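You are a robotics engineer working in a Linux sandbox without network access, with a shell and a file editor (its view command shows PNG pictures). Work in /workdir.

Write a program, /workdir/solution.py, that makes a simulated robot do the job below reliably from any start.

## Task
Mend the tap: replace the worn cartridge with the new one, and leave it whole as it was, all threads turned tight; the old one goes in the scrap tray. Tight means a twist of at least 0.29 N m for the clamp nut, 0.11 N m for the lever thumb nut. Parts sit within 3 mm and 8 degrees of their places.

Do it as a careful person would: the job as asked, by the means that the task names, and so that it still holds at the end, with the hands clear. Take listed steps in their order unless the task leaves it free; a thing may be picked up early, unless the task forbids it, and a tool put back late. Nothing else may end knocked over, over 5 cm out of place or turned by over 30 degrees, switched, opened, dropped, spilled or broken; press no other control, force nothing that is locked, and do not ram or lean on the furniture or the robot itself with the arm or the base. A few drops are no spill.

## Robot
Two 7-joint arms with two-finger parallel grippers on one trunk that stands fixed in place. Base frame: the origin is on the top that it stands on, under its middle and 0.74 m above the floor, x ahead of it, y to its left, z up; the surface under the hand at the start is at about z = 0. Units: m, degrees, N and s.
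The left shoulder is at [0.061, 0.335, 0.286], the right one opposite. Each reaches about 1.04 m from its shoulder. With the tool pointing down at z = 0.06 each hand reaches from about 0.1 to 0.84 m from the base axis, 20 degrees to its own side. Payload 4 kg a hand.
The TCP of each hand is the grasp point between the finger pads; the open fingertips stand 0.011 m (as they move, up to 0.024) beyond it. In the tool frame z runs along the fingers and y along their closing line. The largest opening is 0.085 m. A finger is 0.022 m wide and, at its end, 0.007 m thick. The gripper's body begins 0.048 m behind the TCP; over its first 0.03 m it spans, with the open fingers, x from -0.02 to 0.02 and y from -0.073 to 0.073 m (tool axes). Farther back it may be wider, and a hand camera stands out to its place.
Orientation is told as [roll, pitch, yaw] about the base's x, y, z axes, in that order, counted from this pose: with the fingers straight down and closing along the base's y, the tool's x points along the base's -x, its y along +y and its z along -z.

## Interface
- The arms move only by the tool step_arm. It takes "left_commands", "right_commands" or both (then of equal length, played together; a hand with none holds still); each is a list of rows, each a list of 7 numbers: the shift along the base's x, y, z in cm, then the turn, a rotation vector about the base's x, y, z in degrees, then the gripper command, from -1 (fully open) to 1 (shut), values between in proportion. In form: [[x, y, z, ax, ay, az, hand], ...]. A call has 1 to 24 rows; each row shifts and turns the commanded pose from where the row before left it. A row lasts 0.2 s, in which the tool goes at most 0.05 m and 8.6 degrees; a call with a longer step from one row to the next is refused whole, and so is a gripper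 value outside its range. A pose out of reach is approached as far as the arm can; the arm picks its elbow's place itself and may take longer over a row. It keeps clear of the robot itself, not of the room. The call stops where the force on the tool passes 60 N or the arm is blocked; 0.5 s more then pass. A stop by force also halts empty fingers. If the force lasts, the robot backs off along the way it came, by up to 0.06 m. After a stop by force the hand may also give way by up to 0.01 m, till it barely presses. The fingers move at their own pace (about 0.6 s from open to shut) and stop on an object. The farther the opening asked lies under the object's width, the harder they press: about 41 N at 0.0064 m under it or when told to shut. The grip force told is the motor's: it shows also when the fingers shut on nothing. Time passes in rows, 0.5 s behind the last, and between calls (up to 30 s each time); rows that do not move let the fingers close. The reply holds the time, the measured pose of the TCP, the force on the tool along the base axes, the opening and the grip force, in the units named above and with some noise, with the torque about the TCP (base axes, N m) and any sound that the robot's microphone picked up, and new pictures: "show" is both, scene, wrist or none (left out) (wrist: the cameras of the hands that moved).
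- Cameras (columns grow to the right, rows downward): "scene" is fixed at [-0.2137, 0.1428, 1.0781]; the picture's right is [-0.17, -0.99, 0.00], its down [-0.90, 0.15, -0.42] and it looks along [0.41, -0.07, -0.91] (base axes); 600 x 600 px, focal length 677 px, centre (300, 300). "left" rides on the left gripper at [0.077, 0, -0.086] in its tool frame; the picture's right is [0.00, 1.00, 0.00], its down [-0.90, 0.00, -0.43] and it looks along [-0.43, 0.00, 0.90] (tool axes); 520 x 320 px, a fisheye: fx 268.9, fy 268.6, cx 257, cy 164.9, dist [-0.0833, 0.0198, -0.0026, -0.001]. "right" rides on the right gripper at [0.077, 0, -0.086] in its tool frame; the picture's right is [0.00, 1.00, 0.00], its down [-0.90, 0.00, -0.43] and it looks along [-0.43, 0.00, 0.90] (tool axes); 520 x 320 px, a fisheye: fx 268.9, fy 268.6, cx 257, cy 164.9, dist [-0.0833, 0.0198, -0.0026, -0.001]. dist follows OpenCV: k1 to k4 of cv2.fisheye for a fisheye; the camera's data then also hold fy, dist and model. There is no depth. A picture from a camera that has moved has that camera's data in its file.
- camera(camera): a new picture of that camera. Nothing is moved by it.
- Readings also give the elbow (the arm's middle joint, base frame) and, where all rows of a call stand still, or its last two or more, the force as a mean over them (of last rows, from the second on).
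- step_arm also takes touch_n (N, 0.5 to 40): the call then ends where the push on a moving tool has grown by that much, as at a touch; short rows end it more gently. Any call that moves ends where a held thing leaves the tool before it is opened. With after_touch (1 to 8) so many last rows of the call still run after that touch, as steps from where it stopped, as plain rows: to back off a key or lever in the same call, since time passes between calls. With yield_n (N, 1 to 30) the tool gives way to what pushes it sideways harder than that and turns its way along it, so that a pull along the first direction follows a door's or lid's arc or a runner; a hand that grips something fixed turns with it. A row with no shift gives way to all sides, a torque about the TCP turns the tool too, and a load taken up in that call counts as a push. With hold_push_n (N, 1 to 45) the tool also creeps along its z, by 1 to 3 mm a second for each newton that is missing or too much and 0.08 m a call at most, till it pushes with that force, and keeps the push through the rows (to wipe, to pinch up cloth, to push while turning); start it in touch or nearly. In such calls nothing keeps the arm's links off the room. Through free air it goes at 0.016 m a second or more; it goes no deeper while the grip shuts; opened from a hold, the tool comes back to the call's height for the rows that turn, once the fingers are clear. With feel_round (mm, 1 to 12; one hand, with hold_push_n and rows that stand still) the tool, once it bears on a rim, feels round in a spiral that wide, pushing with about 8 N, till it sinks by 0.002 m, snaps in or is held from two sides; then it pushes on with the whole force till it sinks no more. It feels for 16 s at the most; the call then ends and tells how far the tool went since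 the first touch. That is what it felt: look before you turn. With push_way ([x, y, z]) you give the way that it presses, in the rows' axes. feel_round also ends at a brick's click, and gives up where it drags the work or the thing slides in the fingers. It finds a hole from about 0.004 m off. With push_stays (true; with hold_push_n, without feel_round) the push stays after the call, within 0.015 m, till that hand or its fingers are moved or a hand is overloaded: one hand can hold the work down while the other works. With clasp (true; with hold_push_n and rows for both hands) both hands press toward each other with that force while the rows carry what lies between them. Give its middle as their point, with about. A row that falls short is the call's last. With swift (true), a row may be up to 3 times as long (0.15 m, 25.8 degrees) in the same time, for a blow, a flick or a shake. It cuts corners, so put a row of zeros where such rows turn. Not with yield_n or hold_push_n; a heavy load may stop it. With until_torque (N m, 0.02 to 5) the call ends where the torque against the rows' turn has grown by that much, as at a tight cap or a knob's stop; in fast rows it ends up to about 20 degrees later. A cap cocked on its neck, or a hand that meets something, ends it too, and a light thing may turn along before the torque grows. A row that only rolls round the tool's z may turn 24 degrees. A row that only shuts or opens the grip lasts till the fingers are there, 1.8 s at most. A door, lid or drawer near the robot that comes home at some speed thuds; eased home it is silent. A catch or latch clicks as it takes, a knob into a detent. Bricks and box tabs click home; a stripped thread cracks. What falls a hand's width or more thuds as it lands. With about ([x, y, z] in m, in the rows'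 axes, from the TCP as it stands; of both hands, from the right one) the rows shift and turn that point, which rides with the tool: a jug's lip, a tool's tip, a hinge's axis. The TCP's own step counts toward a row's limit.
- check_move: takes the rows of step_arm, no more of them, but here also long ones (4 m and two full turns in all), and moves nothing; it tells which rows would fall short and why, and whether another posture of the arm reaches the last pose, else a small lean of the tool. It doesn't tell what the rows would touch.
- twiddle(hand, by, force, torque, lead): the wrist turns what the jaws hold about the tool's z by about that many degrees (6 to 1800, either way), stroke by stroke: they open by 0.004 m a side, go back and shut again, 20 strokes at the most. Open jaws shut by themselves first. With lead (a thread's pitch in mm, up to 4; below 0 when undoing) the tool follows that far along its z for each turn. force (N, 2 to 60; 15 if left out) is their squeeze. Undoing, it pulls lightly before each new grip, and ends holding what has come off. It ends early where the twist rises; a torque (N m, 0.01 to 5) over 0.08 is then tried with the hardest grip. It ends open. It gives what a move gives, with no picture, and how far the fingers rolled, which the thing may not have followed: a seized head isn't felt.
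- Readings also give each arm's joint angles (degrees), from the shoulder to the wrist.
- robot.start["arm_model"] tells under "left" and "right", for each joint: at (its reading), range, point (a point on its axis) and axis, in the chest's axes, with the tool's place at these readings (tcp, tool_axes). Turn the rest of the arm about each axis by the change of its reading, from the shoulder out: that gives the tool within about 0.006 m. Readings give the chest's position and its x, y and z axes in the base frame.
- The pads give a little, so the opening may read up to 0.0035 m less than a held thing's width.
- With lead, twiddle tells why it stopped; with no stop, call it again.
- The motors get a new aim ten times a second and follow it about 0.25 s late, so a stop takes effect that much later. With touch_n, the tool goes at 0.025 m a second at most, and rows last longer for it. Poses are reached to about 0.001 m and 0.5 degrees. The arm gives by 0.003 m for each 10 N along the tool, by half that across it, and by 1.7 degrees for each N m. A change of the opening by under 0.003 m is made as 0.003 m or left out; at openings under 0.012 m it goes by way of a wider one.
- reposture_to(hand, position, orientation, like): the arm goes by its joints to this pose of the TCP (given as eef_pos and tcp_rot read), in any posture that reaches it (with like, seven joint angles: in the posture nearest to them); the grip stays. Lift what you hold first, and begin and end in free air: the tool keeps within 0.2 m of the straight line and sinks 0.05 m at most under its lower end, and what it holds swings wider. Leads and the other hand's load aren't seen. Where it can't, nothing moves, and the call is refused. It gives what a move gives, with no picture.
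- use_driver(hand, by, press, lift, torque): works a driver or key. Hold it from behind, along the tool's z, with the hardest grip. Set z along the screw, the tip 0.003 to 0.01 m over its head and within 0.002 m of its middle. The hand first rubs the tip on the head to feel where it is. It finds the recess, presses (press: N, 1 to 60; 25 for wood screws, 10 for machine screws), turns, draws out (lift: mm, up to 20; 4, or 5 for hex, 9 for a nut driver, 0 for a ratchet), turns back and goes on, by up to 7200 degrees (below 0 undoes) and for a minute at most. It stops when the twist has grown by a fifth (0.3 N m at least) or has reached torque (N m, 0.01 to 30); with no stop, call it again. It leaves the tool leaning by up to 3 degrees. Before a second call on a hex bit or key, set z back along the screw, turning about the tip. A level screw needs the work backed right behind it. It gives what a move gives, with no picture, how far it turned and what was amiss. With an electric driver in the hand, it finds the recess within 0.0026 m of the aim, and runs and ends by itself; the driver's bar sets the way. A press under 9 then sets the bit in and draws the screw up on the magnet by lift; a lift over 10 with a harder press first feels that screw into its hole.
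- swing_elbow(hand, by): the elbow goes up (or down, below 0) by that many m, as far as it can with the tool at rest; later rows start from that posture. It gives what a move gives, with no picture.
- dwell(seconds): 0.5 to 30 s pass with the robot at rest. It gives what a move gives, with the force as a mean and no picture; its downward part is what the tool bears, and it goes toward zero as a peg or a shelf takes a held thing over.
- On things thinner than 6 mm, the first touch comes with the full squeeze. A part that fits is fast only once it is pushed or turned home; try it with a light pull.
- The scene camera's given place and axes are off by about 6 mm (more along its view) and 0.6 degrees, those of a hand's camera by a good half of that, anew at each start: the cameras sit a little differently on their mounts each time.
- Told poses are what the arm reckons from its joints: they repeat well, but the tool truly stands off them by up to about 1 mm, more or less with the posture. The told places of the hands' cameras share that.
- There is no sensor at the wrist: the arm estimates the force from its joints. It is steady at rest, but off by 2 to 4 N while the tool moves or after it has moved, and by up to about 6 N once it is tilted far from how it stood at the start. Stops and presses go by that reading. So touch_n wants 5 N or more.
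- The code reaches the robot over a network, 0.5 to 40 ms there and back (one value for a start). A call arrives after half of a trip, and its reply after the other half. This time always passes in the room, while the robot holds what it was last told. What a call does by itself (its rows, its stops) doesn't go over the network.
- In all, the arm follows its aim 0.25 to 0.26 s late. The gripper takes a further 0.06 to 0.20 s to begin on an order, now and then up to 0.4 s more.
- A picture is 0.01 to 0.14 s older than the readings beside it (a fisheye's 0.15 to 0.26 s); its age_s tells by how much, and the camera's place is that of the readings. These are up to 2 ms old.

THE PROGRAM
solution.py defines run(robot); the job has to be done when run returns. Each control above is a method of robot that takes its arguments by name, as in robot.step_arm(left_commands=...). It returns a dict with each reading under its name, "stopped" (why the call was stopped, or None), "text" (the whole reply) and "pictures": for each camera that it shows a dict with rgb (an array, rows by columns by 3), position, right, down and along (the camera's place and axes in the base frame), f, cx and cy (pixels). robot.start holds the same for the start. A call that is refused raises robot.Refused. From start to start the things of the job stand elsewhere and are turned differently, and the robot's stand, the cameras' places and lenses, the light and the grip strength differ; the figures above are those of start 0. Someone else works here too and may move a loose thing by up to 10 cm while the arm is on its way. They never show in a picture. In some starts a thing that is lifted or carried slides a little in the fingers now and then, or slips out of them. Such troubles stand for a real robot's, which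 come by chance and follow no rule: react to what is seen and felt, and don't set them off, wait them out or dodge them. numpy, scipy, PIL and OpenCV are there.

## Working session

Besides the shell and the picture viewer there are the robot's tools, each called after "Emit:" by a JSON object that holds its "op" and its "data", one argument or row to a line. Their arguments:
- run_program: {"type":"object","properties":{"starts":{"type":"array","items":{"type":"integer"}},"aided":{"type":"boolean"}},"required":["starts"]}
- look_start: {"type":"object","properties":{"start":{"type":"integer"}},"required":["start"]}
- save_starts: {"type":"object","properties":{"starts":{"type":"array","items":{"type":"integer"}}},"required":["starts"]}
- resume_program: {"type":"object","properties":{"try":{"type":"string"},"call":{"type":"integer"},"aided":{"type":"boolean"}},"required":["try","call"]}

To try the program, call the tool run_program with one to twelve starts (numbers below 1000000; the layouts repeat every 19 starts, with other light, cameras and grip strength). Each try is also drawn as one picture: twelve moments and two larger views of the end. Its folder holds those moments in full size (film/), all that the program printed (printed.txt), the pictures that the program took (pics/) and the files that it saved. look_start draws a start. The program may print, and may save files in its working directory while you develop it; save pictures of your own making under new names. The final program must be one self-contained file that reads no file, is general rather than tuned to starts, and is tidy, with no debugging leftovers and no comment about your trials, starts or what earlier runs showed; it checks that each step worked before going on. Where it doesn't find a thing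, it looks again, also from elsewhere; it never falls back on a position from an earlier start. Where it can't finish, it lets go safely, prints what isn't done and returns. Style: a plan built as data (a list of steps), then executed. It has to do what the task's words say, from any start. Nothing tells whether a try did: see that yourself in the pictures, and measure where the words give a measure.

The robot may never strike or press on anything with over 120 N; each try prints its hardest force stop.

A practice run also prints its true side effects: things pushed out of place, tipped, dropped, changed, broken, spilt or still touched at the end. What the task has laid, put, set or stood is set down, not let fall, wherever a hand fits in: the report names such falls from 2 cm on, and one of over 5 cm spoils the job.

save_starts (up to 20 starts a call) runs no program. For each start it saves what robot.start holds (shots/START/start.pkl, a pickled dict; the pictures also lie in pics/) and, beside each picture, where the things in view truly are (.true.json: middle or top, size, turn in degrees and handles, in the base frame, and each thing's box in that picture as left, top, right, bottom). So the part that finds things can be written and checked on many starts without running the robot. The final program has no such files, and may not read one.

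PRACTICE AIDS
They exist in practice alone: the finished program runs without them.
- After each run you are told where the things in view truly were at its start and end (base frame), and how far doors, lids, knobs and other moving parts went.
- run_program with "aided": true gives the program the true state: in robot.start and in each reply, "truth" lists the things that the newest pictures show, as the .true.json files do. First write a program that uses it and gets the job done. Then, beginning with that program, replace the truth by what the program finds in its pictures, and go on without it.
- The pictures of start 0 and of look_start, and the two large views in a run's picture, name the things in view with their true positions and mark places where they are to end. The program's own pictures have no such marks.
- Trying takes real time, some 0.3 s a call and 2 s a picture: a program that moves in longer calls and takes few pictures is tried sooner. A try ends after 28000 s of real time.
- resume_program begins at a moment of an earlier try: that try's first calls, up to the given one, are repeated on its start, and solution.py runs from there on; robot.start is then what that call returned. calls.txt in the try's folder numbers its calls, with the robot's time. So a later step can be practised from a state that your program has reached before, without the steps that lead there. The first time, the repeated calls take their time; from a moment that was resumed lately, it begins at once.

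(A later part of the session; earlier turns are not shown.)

View /workdir/dev/a.png

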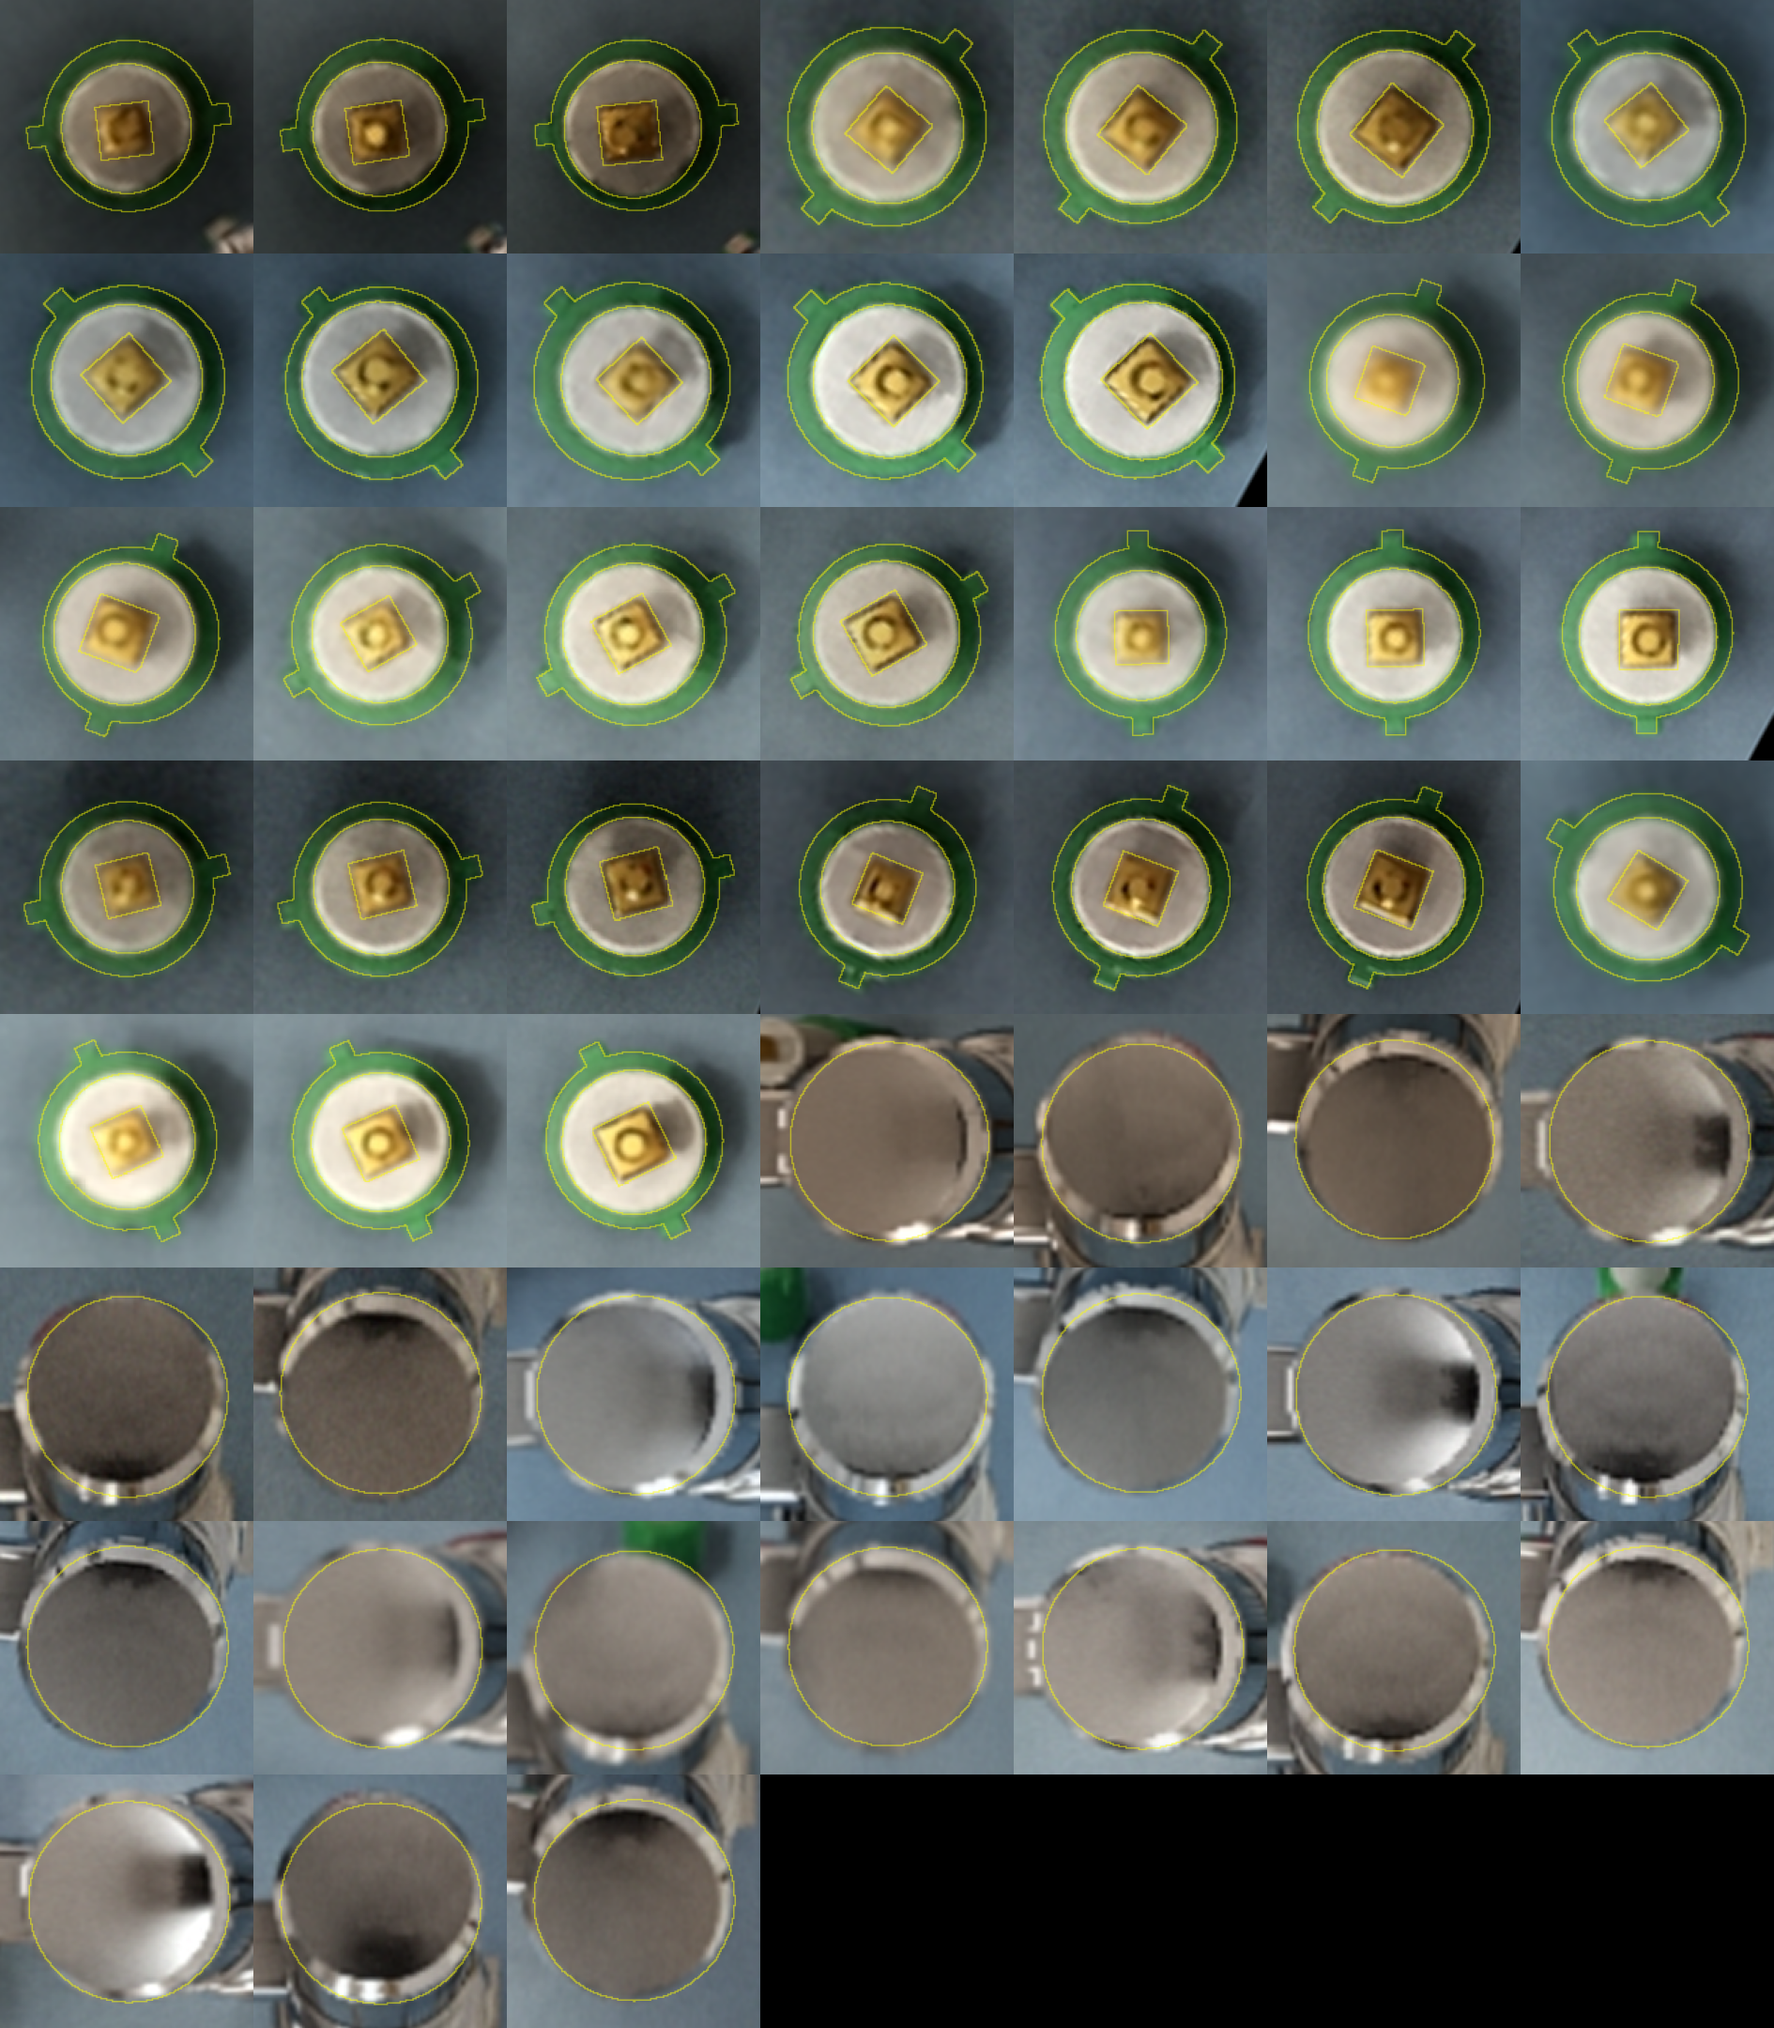

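```bash
cd /workdir; ls; ls dev; cat dev/lib1.py
```

```text
dev
pics
runs
shots
solution.py
start0
a.png
aided1.py
b.png
col.py
col2.py
hand.py
head.py
lay.py
lib0.py
lib1.py
m0.png
m12.png
m18.png
m6.png
mo.py
mont.py
mount.py
p1.py
p2.py
p3.py
p4.py
p5.py
p6.py
p7.py
p8.py
p9.py
reach.py
refcal.pkl
show.py
sum.sh
tri.py
vis.py
z.py
import numpy as np, cv2, pickle, time
from scipy.spatial.transform import Rotation as Rot
R0=np.diag([-1.,1.,-1.])
def rpy(r,p,y): return Rot.from_euler('xyz',[r,p,y],degrees=True).as_matrix()@R0
def g_of(w): return float(np.clip(1-2*w/0.085,-1,1))
def wrap(a,per=360): return (a+per/2)%per-per/2
def tip(w):
    y=0.037-(0.085-w)/2
    return 0.011+np.sqrt(0.0571**2-y*y)-0.0435
class Arm:
    def __init__(s,robot,hand):
        s.robot=robot; s.h=hand; s.r=robot.start; s.sign=1 if hand=='right' else -1
        s.sh=np.array([0.06,-0.33*s.sign]); s.sync()
        s.g=1. if s.r[hand+'_grasp_force']>5 else g_of(s.r[hand+'_opening']); s.quiet=False
    def sync(s):
        s.cp=s.p.copy(); s.cR=s.R.copy(); s.yaw=s.r[s.h+'_tcp_rot'][2]
    def val(s,k): return s.r[s.h+'_'+k]
    @property
    def p(s): return np.array(s.val('eef_pos'))
    @property
    def R(s): return rpy(*s.val('tcp_rot'))
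    @property
    def F(s): return np.array(s.val('contact_force'))
    @property
    def q7(s): return s.val('joint angles')[6]
    def bearing(s,p): return np.degrees(np.arctan2(p[1]-s.sh[1],p[0]-s.sh[0]))
    def yaw_for(s,p,q7): return s.yaw+s.bearing(p)-s.bearing(s.cp)+s.sign*(q7-s.q7)
    def easy(s,p,yaw,per=360,q7=0):
        m=s.yaw_for(p,q7); return m+wrap(yaw-m,per)
    def log(s,tag=''):
        r=s.r;h=s.h
        f=lambda k,m=1,d=1:' '.join(f'{v*m:.{d}f}' for v in np.atleast_1d(r[h+'_'+k]))
        print(f"{tag} t{r['t']:.0f} p {f('eef_pos',1000)} r {f('tcp_rot')} F {f('contact_force')} T {f('ft_torque',1,2)} o {f('opening',1000)} g{f('grasp_force',1,0)} |q {f('joint angles',1,0)}")
        extra=[l for l in r['text'].split('\n') if not l.startswith(("left_","right_","t:","chest","left joints","right joints","stops so far","hardest"))]
        if extra: print('   ',[e[:160] for e in extra])
    def rows(s,rows,tag='',**k):
        s.r=s.robot.step_arm(**{s.h+'_commands':[[float(v) for v in r] for r in rows]},**k)
        s.g=rows[-1][6]; s.log(tag)
        if s.r['stopped'] or 'out of reach' in s.r['text'] or 'hold_push_n' in k: s.sync(); return False
        for r in rows:
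            s.cp=s.cp+np.array(r[:3])/100; s.cR=Rot.from_rotvec(r[3:6],degrees=True).as_matrix()@s.cR; s.yaw+=r[5]
        return True
    def go(s,p=None,yaw=None,g=None,v=0.04,w=8,tag='go',lean=0,**k):
        p=s.cp if p is None else np.array(p,float); yaw=s.yaw if yaw is None else yaw; g=s.g if g is None else g
        d=p-s.cp; dy=yaw-s.yaw
        if np.linalg.norm(d)<1e-6 and w==8: w=20
        R=rpy(0,lean,yaw); fix=Rot.from_matrix(s.cR.T@Rot.from_euler('z',-dy,degrees=True).as_matrix()@R).as_rotvec(degrees=True)
        n=max(1,int(np.ceil(max(np.linalg.norm(d)/v,np.hypot(dy,np.linalg.norm(fix))/w))))
        Rs=[Rot.from_euler('z',dy*i/n,degrees=True).as_matrix()@s.cR@Rot.from_rotvec(fix*i/n,degrees=True).as_matrix() for i in range(n+1)]
        rows=[list(d*100/n)+list(Rot.from_matrix(Rs[i+1]@Rs[i].T).as_rotvec(degrees=True))+[g] for i in range(n)]
        for i in range(0,n,24):
            if not s.rows(rows[i:i+24],tag,**k): return False
        s.yaw=yaw; return True
    def z(s,z,**k): return s.go([s.cp[0],s.cp[1],z],**k)
    def grip(s,g,tag='grip'): return s.rows([[0,0,0,0,0,0,g]],tag)
    def pic(s,name,cam=None):
        cam=cam or s.h
        r=s.robot.camera(camera=cam); P=dict(r['pictures'][cam]); P['tcp']=s.p; P['R']=s.R; P['truth']=r.get('truth'); P['opening']=s.val('opening')
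        pickle.dump(P,open(f'{name}.pkl','wb')); cv2.imwrite(f'{name}.png',P['rgb'][:,:,::-1]); return P
    def call(s,name,**k):
        s.r=getattr(s.robot,name)(**k); s.log(name); s.sync(); return s.r
def only(P,*names):
    o=None
    for t in P['truth'] or []:
        if any(n in t['name'] for n in names) and 'centre' in t: print('   TRUTH',t['name'],t['centre'],'yaw',t['yaw'],'tilt',t['tilt'],t['foot_top_z']); o=t
    return o
# name: width, foot z on tap, height, tip height above foot
PARTS={'cap':(0.037,0.173,0.017,0.002),'thumb':(0.02,0.172,0.011,0.0015),'tap lever':(0.04,0.154,0.018,0.003),'dome':(0.055,0.112,0.039,0.012),
       'ring':(0.034,0.135,0.010,0.0015),'clamp':(0.05,0.119,0.016,0.003),'worn':(0.024,0.095,0.089,0.042),'new':(0.024,0.095,0.089,0.042)}
def hold_z(n): w,f,h,t=PARTS[n]; return t+tip(w)
def fetch(a,n,xy,yaw,centre=True):
    w=PARTS[n][0]; op=g_of(min(0.085,w+0.02))
    a.z(0.25); a.go((*xy,0.25),yaw+(90 if centre else 0),g=op); a.z(hold_z(n))
    if centre:
        a.grip(1); a.grip(op); a.go(yaw=yaw)
    a.grip(1); p=a.p; a.z(0.25); return p
```

```bash
cd /workdir; cat dev/aided1.py; cat dev/head.py; cat dev/sum.sh
```

```text
import json
LOG=open('log.txt','w')
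def L(*a): print(*a,file=LOG,flush=True)
class A(Arm):
    n=0; miny=9
    def log(s,tag=''):
        r=s.r;h=s.h
        f=lambda k,m=1,d=1:' '.join(f'{v*m:.{d}f}' for v in np.atleast_1d(r[h+'_'+k]))
        extra=[l[:200] for l in r['text'].split('\n') if not l.startswith(("left_","right_","t:","chest","left joints","right joints","stops so far","hardest"))]
        L(f"{tag} t{r['t']:.0f} p {f('eef_pos',1000)} r {f('tcp_rot')} F {f('contact_force')} T {r[h+'_ft_torque'][2]:.2f} o {f('opening',1000)} g{f('grasp_force',1,0)} |q {f('joint angles',1,0)} e {f('elbow',1,2)}",extra or '')
        s.miny=min(s.miny,r[h+'_elbow'][1])
    def pic(s,name,cam=None):
        cam=cam or s.h; s.n+=1
        r=s.robot.camera(camera=cam); P=dict(r['pictures'][cam]); P['tcp']=s.p; P['R']=s.R; P['truth']=r.get('truth'); P['opening']=s.val('opening')
        pickle.dump(P,open(f'{s.n:03d}_{name}.pkl','wb'))
        for t in P['truth']:
            if 'centre' in t:
                o=s.T.get(t['name'])
                if o and t['name']!=s.held and not name.startswith(('parked','fitted')) and (np.linalg.norm(np.subtract(o['centre'],t['centre']))>0.006): L('  MOVED',name,t['name'],o['centre'],o['yaw'],t['centre'],t['yaw'],t['tilt'])
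                s.T[t['name']]=t
        return P
    def inhand(s,n,tag):
        P=s.pic(tag+'_'+n); t=s.T[FULL[n]]; c=np.array(t['centre'])
        if n=='lever': c=c+0.03*np.array([np.cos(np.radians(t['yaw']+90)),np.sin(np.radians(t['yaw']+90)),0])
        d=s.R.T@(c-s.p); L('  INHAND',n,tag,np.round(d*1000,1),'yaw',round(wrap(t['yaw']-s.yaw)),'tilt',t['tilt'],'open',s.val('opening')); return d,t
    def free(s): s.cp=s.p.copy(); s.cR=s.R.copy(); s.yaw+=wrap(s.val('tcp_rot')[2]-s.yaw)
    def sync(s):
        Arm.sync(s)
        if s.h=='right': m=s.q7-180+s.bearing(s.cp); s.yaw=m+wrap(s.yaw-m)
    def easy(s,p,yaw,per=360,q7=-30):
        m=q7-180+s.bearing(p); return m+wrap(yaw-m,per)
def clearance(p,yaw,w,obs):
    H=[(x,sg*(w/2+0.0035),-tip(w),0.006) for x in(-0.006,0.006) for sg in(-1,1)]+[(x,sg*(w/2+0.018),0.012,0.011) for x in(-0.008,0.008) for sg in(-1,1)]+[(x,sg*(0.048+0.13*w),0.03,0.014) for x in(-0.006,0.006) for sg in(-1,1)]
    H+=[(0,0,0.075,0.045),(0.082,0,0.075,0.022),(0.055,0,0.09,0.012),(0.055,0.025,0.135,0.025),(0.055,-0.025,0.135,0.025)]
    R=rpy(0,0,yaw); m=1
    for x,y,h,r in H:
        q=(np.array(p)+R@[x,y,-h])
        for a,b,rr,top in obs:
            a=np.array(a);b=np.array(b); t=np.clip((q[:2]-a)@(b-a)/max((b-a)@(b-a),1e-9),0,1)
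            m=min(m,max(np.linalg.norm(q[:2]-a-t*(b-a))-r-rr,q[2]-top))
    return m
FULL=dict(cap='lever cap',thumb='lever thumb nut',lever='tap lever',dome='tap dome',ring='heat stop ring',clamp='clamp nut',worn='worn cartridge',new='new cartridge',tray='scrap tray')
PARTS['lever']=PARTS['tap lever']
class Stop(Exception): pass
def run(robot):
    try: job(robot)
    except Stop as e: print('STOP',e); L('STOP',e)
def job(robot):
    T={t['name']:t for t in robot.start['truth'] if 'centre' in t}
    b=A(robot,'left'); p=(0.25,0.68,0.40); b.go(p,b.yaw_for(p,np.clip(b.q7,-90,90)),tag='left')
    a=A(robot,'right'); a.r=b.r; a.T=T; a.held=None
    def go(*x,**k):
        ok=a.go(*x,**k)
        if not ok and not a.held and 'left the tool' in a.r['text']: return go(*x,**k)
        if not ok and 'touch_n' not in k and 'until_torque' not in k:
            a.pic('trouble'); a.pic('trouble_scene','scene'); L('  TRUTH',a.held,T.get(a.held))
            if a.held and a.val('grasp_force')>5 and a.val('opening')>0.015 and 'soft' in k.get('tag',''): return
            a.call('dwell',seconds=2); a.pic('trouble'); a.pic('trouble_scene','scene'); L('  TRUTH',a.held,T.get(a.held))
            raise Stop((k.get('tag'),a.held,a.r['t'],T.get(a.held)))
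    def up(z=0.28,**k): go((a.cp[0],a.cp[1],z),**k)
    go((0.30,-0.05,0.38),a.easy((0.3,-0.05),-90),tag='survey'); a.pic('survey1'); a.pic('scene','scene')
    go((0.25,0.12,0.38),-180,tag='survey'); a.pic('survey2')
    X,Y=T['lever cap']['centre'][:2]; TAP=np.array([X,Y])
    go((X,Y,0.27),-90); a.pic('tap90'); go(yaw=-180); a.pic('tap180'); go(yaw=-265); a.pic('tap265')
    spots={}
    def spot(n):
        g=np.stack(np.meshgrid(np.arange(0.12,0.6,0.01),np.arange(-0.35,0.4,0.01)),-1).reshape(-1,2)
        D=lambda p:np.linalg.norm(g-np.array(p[:2]),axis=1)
        tr=T['scrap tray']; c,s=np.cos(np.radians(tr['yaw'])),np.sin(np.radians(tr['yaw'])); u=np.abs((g-tr['centre'][:2])@np.array([[c,-s],[s,c]]))-0.07
        lf=T['leaflet']; c,s=np.cos(np.radians(lf['yaw'])),np.sin(np.radians(lf['yaw'])); v=np.abs((g-lf['centre'][:2])@np.array([[c,-s],[s,c]]))-[0.21,0.097]
        cl=[D(a.sh)-0.29,0.63-D(a.sh),D(TAP)-0.15,D(TAP-[0.1,0])-0.13,D((0,0))-0.18,D((0.06,0.33))-0.22,np.linalg.norm(np.maximum(u,0),axis=1)-0.065,
            np.linalg.norm(np.maximum(v,0),axis=1)-0.11,D(T['new cartridge']['centre'])-0.12,X+0.25-g[:,0]]+[D(p)-0.09 for p in spots.values()]
        if n=='lever':
            D2=lambda p:np.linalg.norm(g-[0.06,0]-np.array(p[:2]),axis=1)
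            u=np.abs((g-[0.06,0]-tr['centre'][:2])@np.array([[np.cos(np.radians(tr['yaw'])),-np.sin(np.radians(tr['yaw']))],[np.sin(np.radians(tr['yaw'])),np.cos(np.radians(tr['yaw']))]]))-0.07
            cl+=[D2(p)-0.08 for p in spots.values()]+[np.linalg.norm(np.maximum(u,0),axis=1)-0.045,D2(T['new cartridge']['centre'])-0.10]
        m=np.min(cl,0); cost=D(TAP)+20*np.maximum(-m,0); i=np.argmin(cost); L('  SPOT',n,g[i],m[i]); spots[n]=g[i]
        if n=='lever': spots['blade']=g[i]-[0.06,0]
        return g[i]
    def park(n,xy,yaw,floor=0):
        H=hold_z(n)+floor
        go((*xy,a.cp[2]),yaw,tag='carry'); a.inhand(n,'carried'); go((*xy,H+0.012),tag='down'); a.free(); a.inhand(n,'low'); go((*xy,H-0.008),v=0.002,touch_n=5,tag='touch')
        a.held=None; a.grip(g_of(PARTS[n][0]+0.015)); up(0.10); a.free(); a.held=FULL[n]; a.pic('parked_'+n); a.held=None; up()
    def unscrew(n,pitch):
        w=PARTS[n][0]; z=a.cp[2]
        for k in range(14):
            go(yaw=-265,g=g_of(w+0.012),tag='back'); a.free(); go((X,Y,z)); a.grip(1); z+=pitch*190/360
            go((X,Y,z),-75,w=20,tag='turn')
            z0=a.p[2]; go((X,Y,z+0.004),tag='lift')
            if a.p[2]-z0>0.0025: return
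            go((X,Y,z)); a.grip(g_of(w+0.012))
        raise Stop('unscrew')
    for n in ['cap','thumb','lever','dome','ring','clamp','worn']:
        w,f,h,t=PARTS[n]; L('##',n)
        yaw={'lever':-180}.get(n,-90)
        go((X,Y,0.28),yaw,g=g_of(min(0.085,w+0.02))); a.free(); go((X,Y,f+hold_z(n)+0.03)); a.pic('tap_'+n); go((X,Y,f+hold_z(n))); a.held=FULL[n]
        if n=='thumb': unscrew(n,0.0008)
        elif n=='clamp': unscrew(n,0.0015)
        else: a.grip(1)
        go((X,Y,a.cp[2]+0.02),v=0.004,tag='pull'); up(0.205+hold_z(n),tag='up'); a.free(); a.inhand(n,'lifted')
        xy=spot(n) if n!='worn' else np.array(T['scrap tray']['centre'][:2])
        if n=='worn':
            d=np.linalg.norm(xy-a.sh)
            if d<0.27: xy=xy+(xy-a.sh)/d*min(0.035,0.27-d)
        park(n,xy,a.easy(xy,-180 if n=='lever' else -90),0.004*(n=='worn'))
    def where(n):
        t=T[FULL[n]]; c=np.array(t['centre'][:2])
        if n=='lever': return c+0.03*np.array([np.cos(np.radians(t['yaw']+90)),np.sin(np.radians(t['yaw']+90))]),t['yaw']+90
        return c,t['yaw']
    def pick(n):
        w=PARTS[n][0]; op=g_of(min(0.085,w+0.02)); per={'new':180,'lever':360}.get(n,360)
        for k in range(4):
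            xy,yw=where(n); yaw=a.easy(xy,yw+180 if n=='lever' else -90,per)
            if n=='new':
                obs=[(TAP,TAP,0.03,0.19),(TAP,TAP-[0.098,0],0.018,0.1),((0,0),(-0.08,0),0.055,0.3),((0.06,0.33),(0.06,0.33),0.08,0.5)]
                ys=a.easy(xy,0,1e-6,0)+np.arange(-140,100,10); cl=np.array([clearance((*xy,hold_z(n)),y,0.044,obs) for y in ys])
                i=np.argmax(np.minimum(cl,0.03)-np.abs(ys-ys[11])*1e-4); yaw=ys[i]; L('  YAW',yaw,cl[i])
            go((*xy,0.2 if k else 0.28),yaw,g=op,tag='over'); go((*xy,hold_z(n)+(0.07 if n=='new' else 0.06))); a.free(); a.pic('pick_'+n)
            if np.linalg.norm(where(n)[0]-xy)<0.004:
                go((*xy,PARTS[n][2]*(n!='new')+0.063*(n=='new')+0.006+tip(w+0.02))); a.pic('near_'+n)
                if np.linalg.norm(where(n)[0]-xy)<0.004:
                    go((*xy,hold_z(n)),v=0.004,touch_n=6); a.pic('at_'+n)
                    if np.linalg.norm(where(n)[0]-xy)<0.004: break
            up(0.2)
        a.held=FULL[n]; a.grip(1); a.inhand(n,'gripped'); up(0.205+hold_z(n),tag='up'); a.inhand(n,'picked')
        go((X,Y,a.cp[2]),{'lever':-180,'new':-170+wrap(a.yaw-90-yw+170,180)}.get(n,-90),tag='carry'); a.free(); return a.inhand(n,'brought')
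    def screw(n,pitch,tq):
        w=PARTS[n][0]; z=a.cp[2]
        for k in range(14):
            a.grip(g_of(w+0.012)); go(yaw=-75,tag='back'); a.free(); go((X,Y,z)); a.grip(1); z=max(z-pitch*190/360,PARTS[n][1]+hold_z(n))
            go((X,Y,z),-265,w=15,tag='turn',until_torque=tq)
            if a.r['stopped'] and k>3 or (n=='thumb' and k>8): break
        a.grip(g_of(w+0.012)); go(yaw=-120,tag='back'); a.free(); go((X,Y,PARTS[n][1]+hold_z(n)))
        a.call('twiddle',hand='right',by=360,force=60,torque={'thumb':0.17,'clamp':0.55}[n],lead=pitch*1000); a.g=g_of(w+0.01)
    for n in ['new','clamp','ring','dome','lever','thumb','cap']:
        w,f,h,t=PARTS[n]; L('## fit',n); d,tr=pick(n)
        off=a.R@d; H=-off[2]+h/2; xy=TAP-off[:2]
        yaw=a.yaw-wrap(tr['yaw']+90,180) if n in('new','lever') else a.yaw
        top={'new':0.135,'thumb':0.188}.get(n,0.188); seat={'clamp':0.1235,'thumb':0.1755,'cap':0.175,'dome':0.114}.get(n,f)
        go((*xy,H+top),yaw); go((*xy,H+min(top,seat+0.012)),v=0.004,touch_n=6,tag='insert') ; go((*xy,H+seat-0.004),v=0.002,touch_n=6,tag='insert')
        if a.p[2]-H>seat+0.003:
            if n in ('thumb','lever','ring','clamp'): a.rows([[0,0,0,0,0,0,1]]*3,hold_push_n=8,feel_round=4,tag='feel')
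            if n=='new':
                z=a.cp[2]-0.005
                for dy in (2,-2,4,-4,6,-6):
                    go((*xy,z),yaw+dy,tag='sweep')
                    if a.p[2]-H<seat+0.002: break
        if n in('cap','dome'):
            a.rows([[0,0,0,0,0,0,1]]*4,hold_push_n=12,tag='push')
        if n in('thumb','clamp'):
            go(a.cp-[0,0,0.0015],a.yaw-90,w=15,tag='start'); a.cp[2]=a.p[2]; screw(n,{'thumb':0.0008,'clamp':0.0015}[n],{'thumb':0.18,'clamp':0.3}[n])
        a.held=None; a.grip(g_of(w+0.015)); up(a.cp[2]+0.03); a.free()
        if n in('cap','dome'):
            ww={'cap':0.012,'dome':0.031}[n]; zt=f+h+tip(ww)
            go((X,Y,zt+0.012),g=g_of(ww)); a.grip(g_of(ww)); go((X,Y,zt-0.004),v=0.002,touch_n=6,tag='touchtop')
            a.rows([[0,0,0,0,0,0,a.g]]*8,hold_push_n=40,tag='press'); up(a.cp[2]+0.04); a.free()
        a.held=FULL[n]; a.pic('fitted_'+n); a.held=None; L('  FITTED',T[FULL[n]]); up()
    up(0.36); print('done',round(a.r['t']),'elbow margin',round(a.miny-(Y-0.7),2))
import json
LOG=open('log.txt','w')
def L(*a): print(*a,file=LOG,flush=True)
class A(Arm):
    n=0; miny=9
    def log(s,tag=''):
        r=s.r;h=s.h
        f=lambda k,m=1,d=1:' '.join(f'{v*m:.{d}f}' for v in np.atleast_1d(r[h+'_'+k]))
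        extra=[l[:200] for l in r['text'].split('\n') if not l.startswith(("left_","right_","t:","chest","left joints","right joints","stops so far","hardest"))]
        L(f"{tag} t{r['t']:.0f} p {f('eef_pos',1000)} r {f('tcp_rot')} F {f('contact_force')} T {r[h+'_ft_torque'][2]:.2f} o {f('opening',1000)} g{f('grasp_force',1,0)} |q {f('joint angles',1,0)} e {f('elbow',1,2)}",extra or '')
        s.miny=min(s.miny,r[h+'_elbow'][1])
    def pic(s,name,cam=None):
        cam=cam or s.h; s.n+=1
        r=s.robot.camera(camera=cam); P=dict(r['pictures'][cam]); P['tcp']=s.p; P['R']=s.R; P['truth']=r.get('truth'); P['opening']=s.val('opening')
        pickle.dump(P,open(f'{s.n:03d}_{name}.pkl','wb'))
        for t in P['truth']:
            if 'centre' in t:
                o=s.T.get(t['name'])
                if o and t['name']!=s.held and not name.startswith(('parked','fitted')) and (np.linalg.norm(np.subtract(o['centre'],t['centre']))>0.006): L('  MOVED',name,t['name'],o['centre'],o['yaw'],t['centre'],t['yaw'],t['tilt'])
                s.T[t['name']]=t
        return P
    def inhand(s,n,tag):
        P=s.pic(tag+'_'+n); t=s.T[FULL[n]]; c=np.array(t['centre'])
        if n=='lever': c=c+0.03*np.array([np.cos(np.radians(t['yaw']+90)),np.sin(np.radians(t['yaw']+90)),0])
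        d=s.R.T@(c-s.p); L('  INHAND',n,tag,np.round(d*1000,1),'yaw',round(wrap(t['yaw']-s.yaw)),'tilt',t['tilt'],'open',s.val('opening')); return d,t
    def free(s): s.cp=s.p.copy(); s.cR=s.R.copy(); s.yaw+=wrap(s.val('tcp_rot')[2]-s.yaw)
    def sync(s):
        Arm.sync(s)
        if s.h=='right': m=s.q7-180+s.bearing(s.cp); s.yaw=m+wrap(s.yaw-m)
    def easy(s,p,yaw,per=360,q7=-30):
        m=q7-180+s.bearing(p); return m+wrap(yaw-m,per)
def clearance(p,yaw,w,obs):
    H=[(x,sg*(w/2+0.0035),-tip(w),0.006) for x in(-0.006,0.006) for sg in(-1,1)]+[(x,sg*(w/2+0.018),0.012,0.011) for x in(-0.008,0.008) for sg in(-1,1)]+[(x,sg*(0.048+0.13*w),0.03,0.014) for x in(-0.006,0.006) for sg in(-1,1)]
    H+=[(0,0,0.075,0.045),(0.082,0,0.075,0.022),(0.055,0,0.09,0.012),(0.055,0.025,0.135,0.025),(0.055,-0.025,0.135,0.025)]
    R=rpy(0,0,yaw); m=1
    for x,y,h,r in H:
        q=(np.array(p)+R@[x,y,-h])
        for a,b,rr,top in obs:
            a=np.array(a);b=np.array(b); t=np.clip((q[:2]-a)@(b-a)/max((b-a)@(b-a),1e-9),0,1)
            m=min(m,max(np.linalg.norm(q[:2]-a-t*(b-a))-r-rr,q[2]-top))
    return m
FULL=dict(cap='lever cap',thumb='lever thumb nut',lever='tap lever',dome='tap dome',ring='heat stop ring',clamp='clamp nut',worn='worn cartridge',new='new cartridge',tray='scrap tray')
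PARTS['lever']=PARTS['tap lever']
class Stop(Exception): pass
def run(robot):
    try: job(robot)
    except Stop as e: print('STOP',e); L('STOP',e)
for d in runs/$1_*; do echo; echo "== $d $(cat $d/printed.txt | tail -1 | cut -c1-200)"; python - $d <<'P'
import sys,re,numpy as np
last={}
for l in open(sys.argv[1]+'/log.txt'):
    if 'MOVED' in l or 'thud' in l or 'left the tool' in l or 'out of reach' in l or 'crack' in l or 'blocked' in l: print(l.strip()[:330])
    m=re.match(r'\s+INHAND (\w+) (\w+) \[(.*?)\] yaw (\S+) tilt (\S+)',l)
    if m:
        v=np.array([float(x) for x in m[3].split()]+[float(m[4]),float(m[5])])
        if m[2] not in('lifted','gripped') and m[1] in last:
            d=v-last[m[1]]; d[3]=(d[3]+180)%360-180
            if np.abs(d[:3]).max()>1.7 or np.abs(d[3:]).max()>2: print('SLIDE',m[1],m[2],last[m[1]],v)
        last[m[1]]=v
P
done
```

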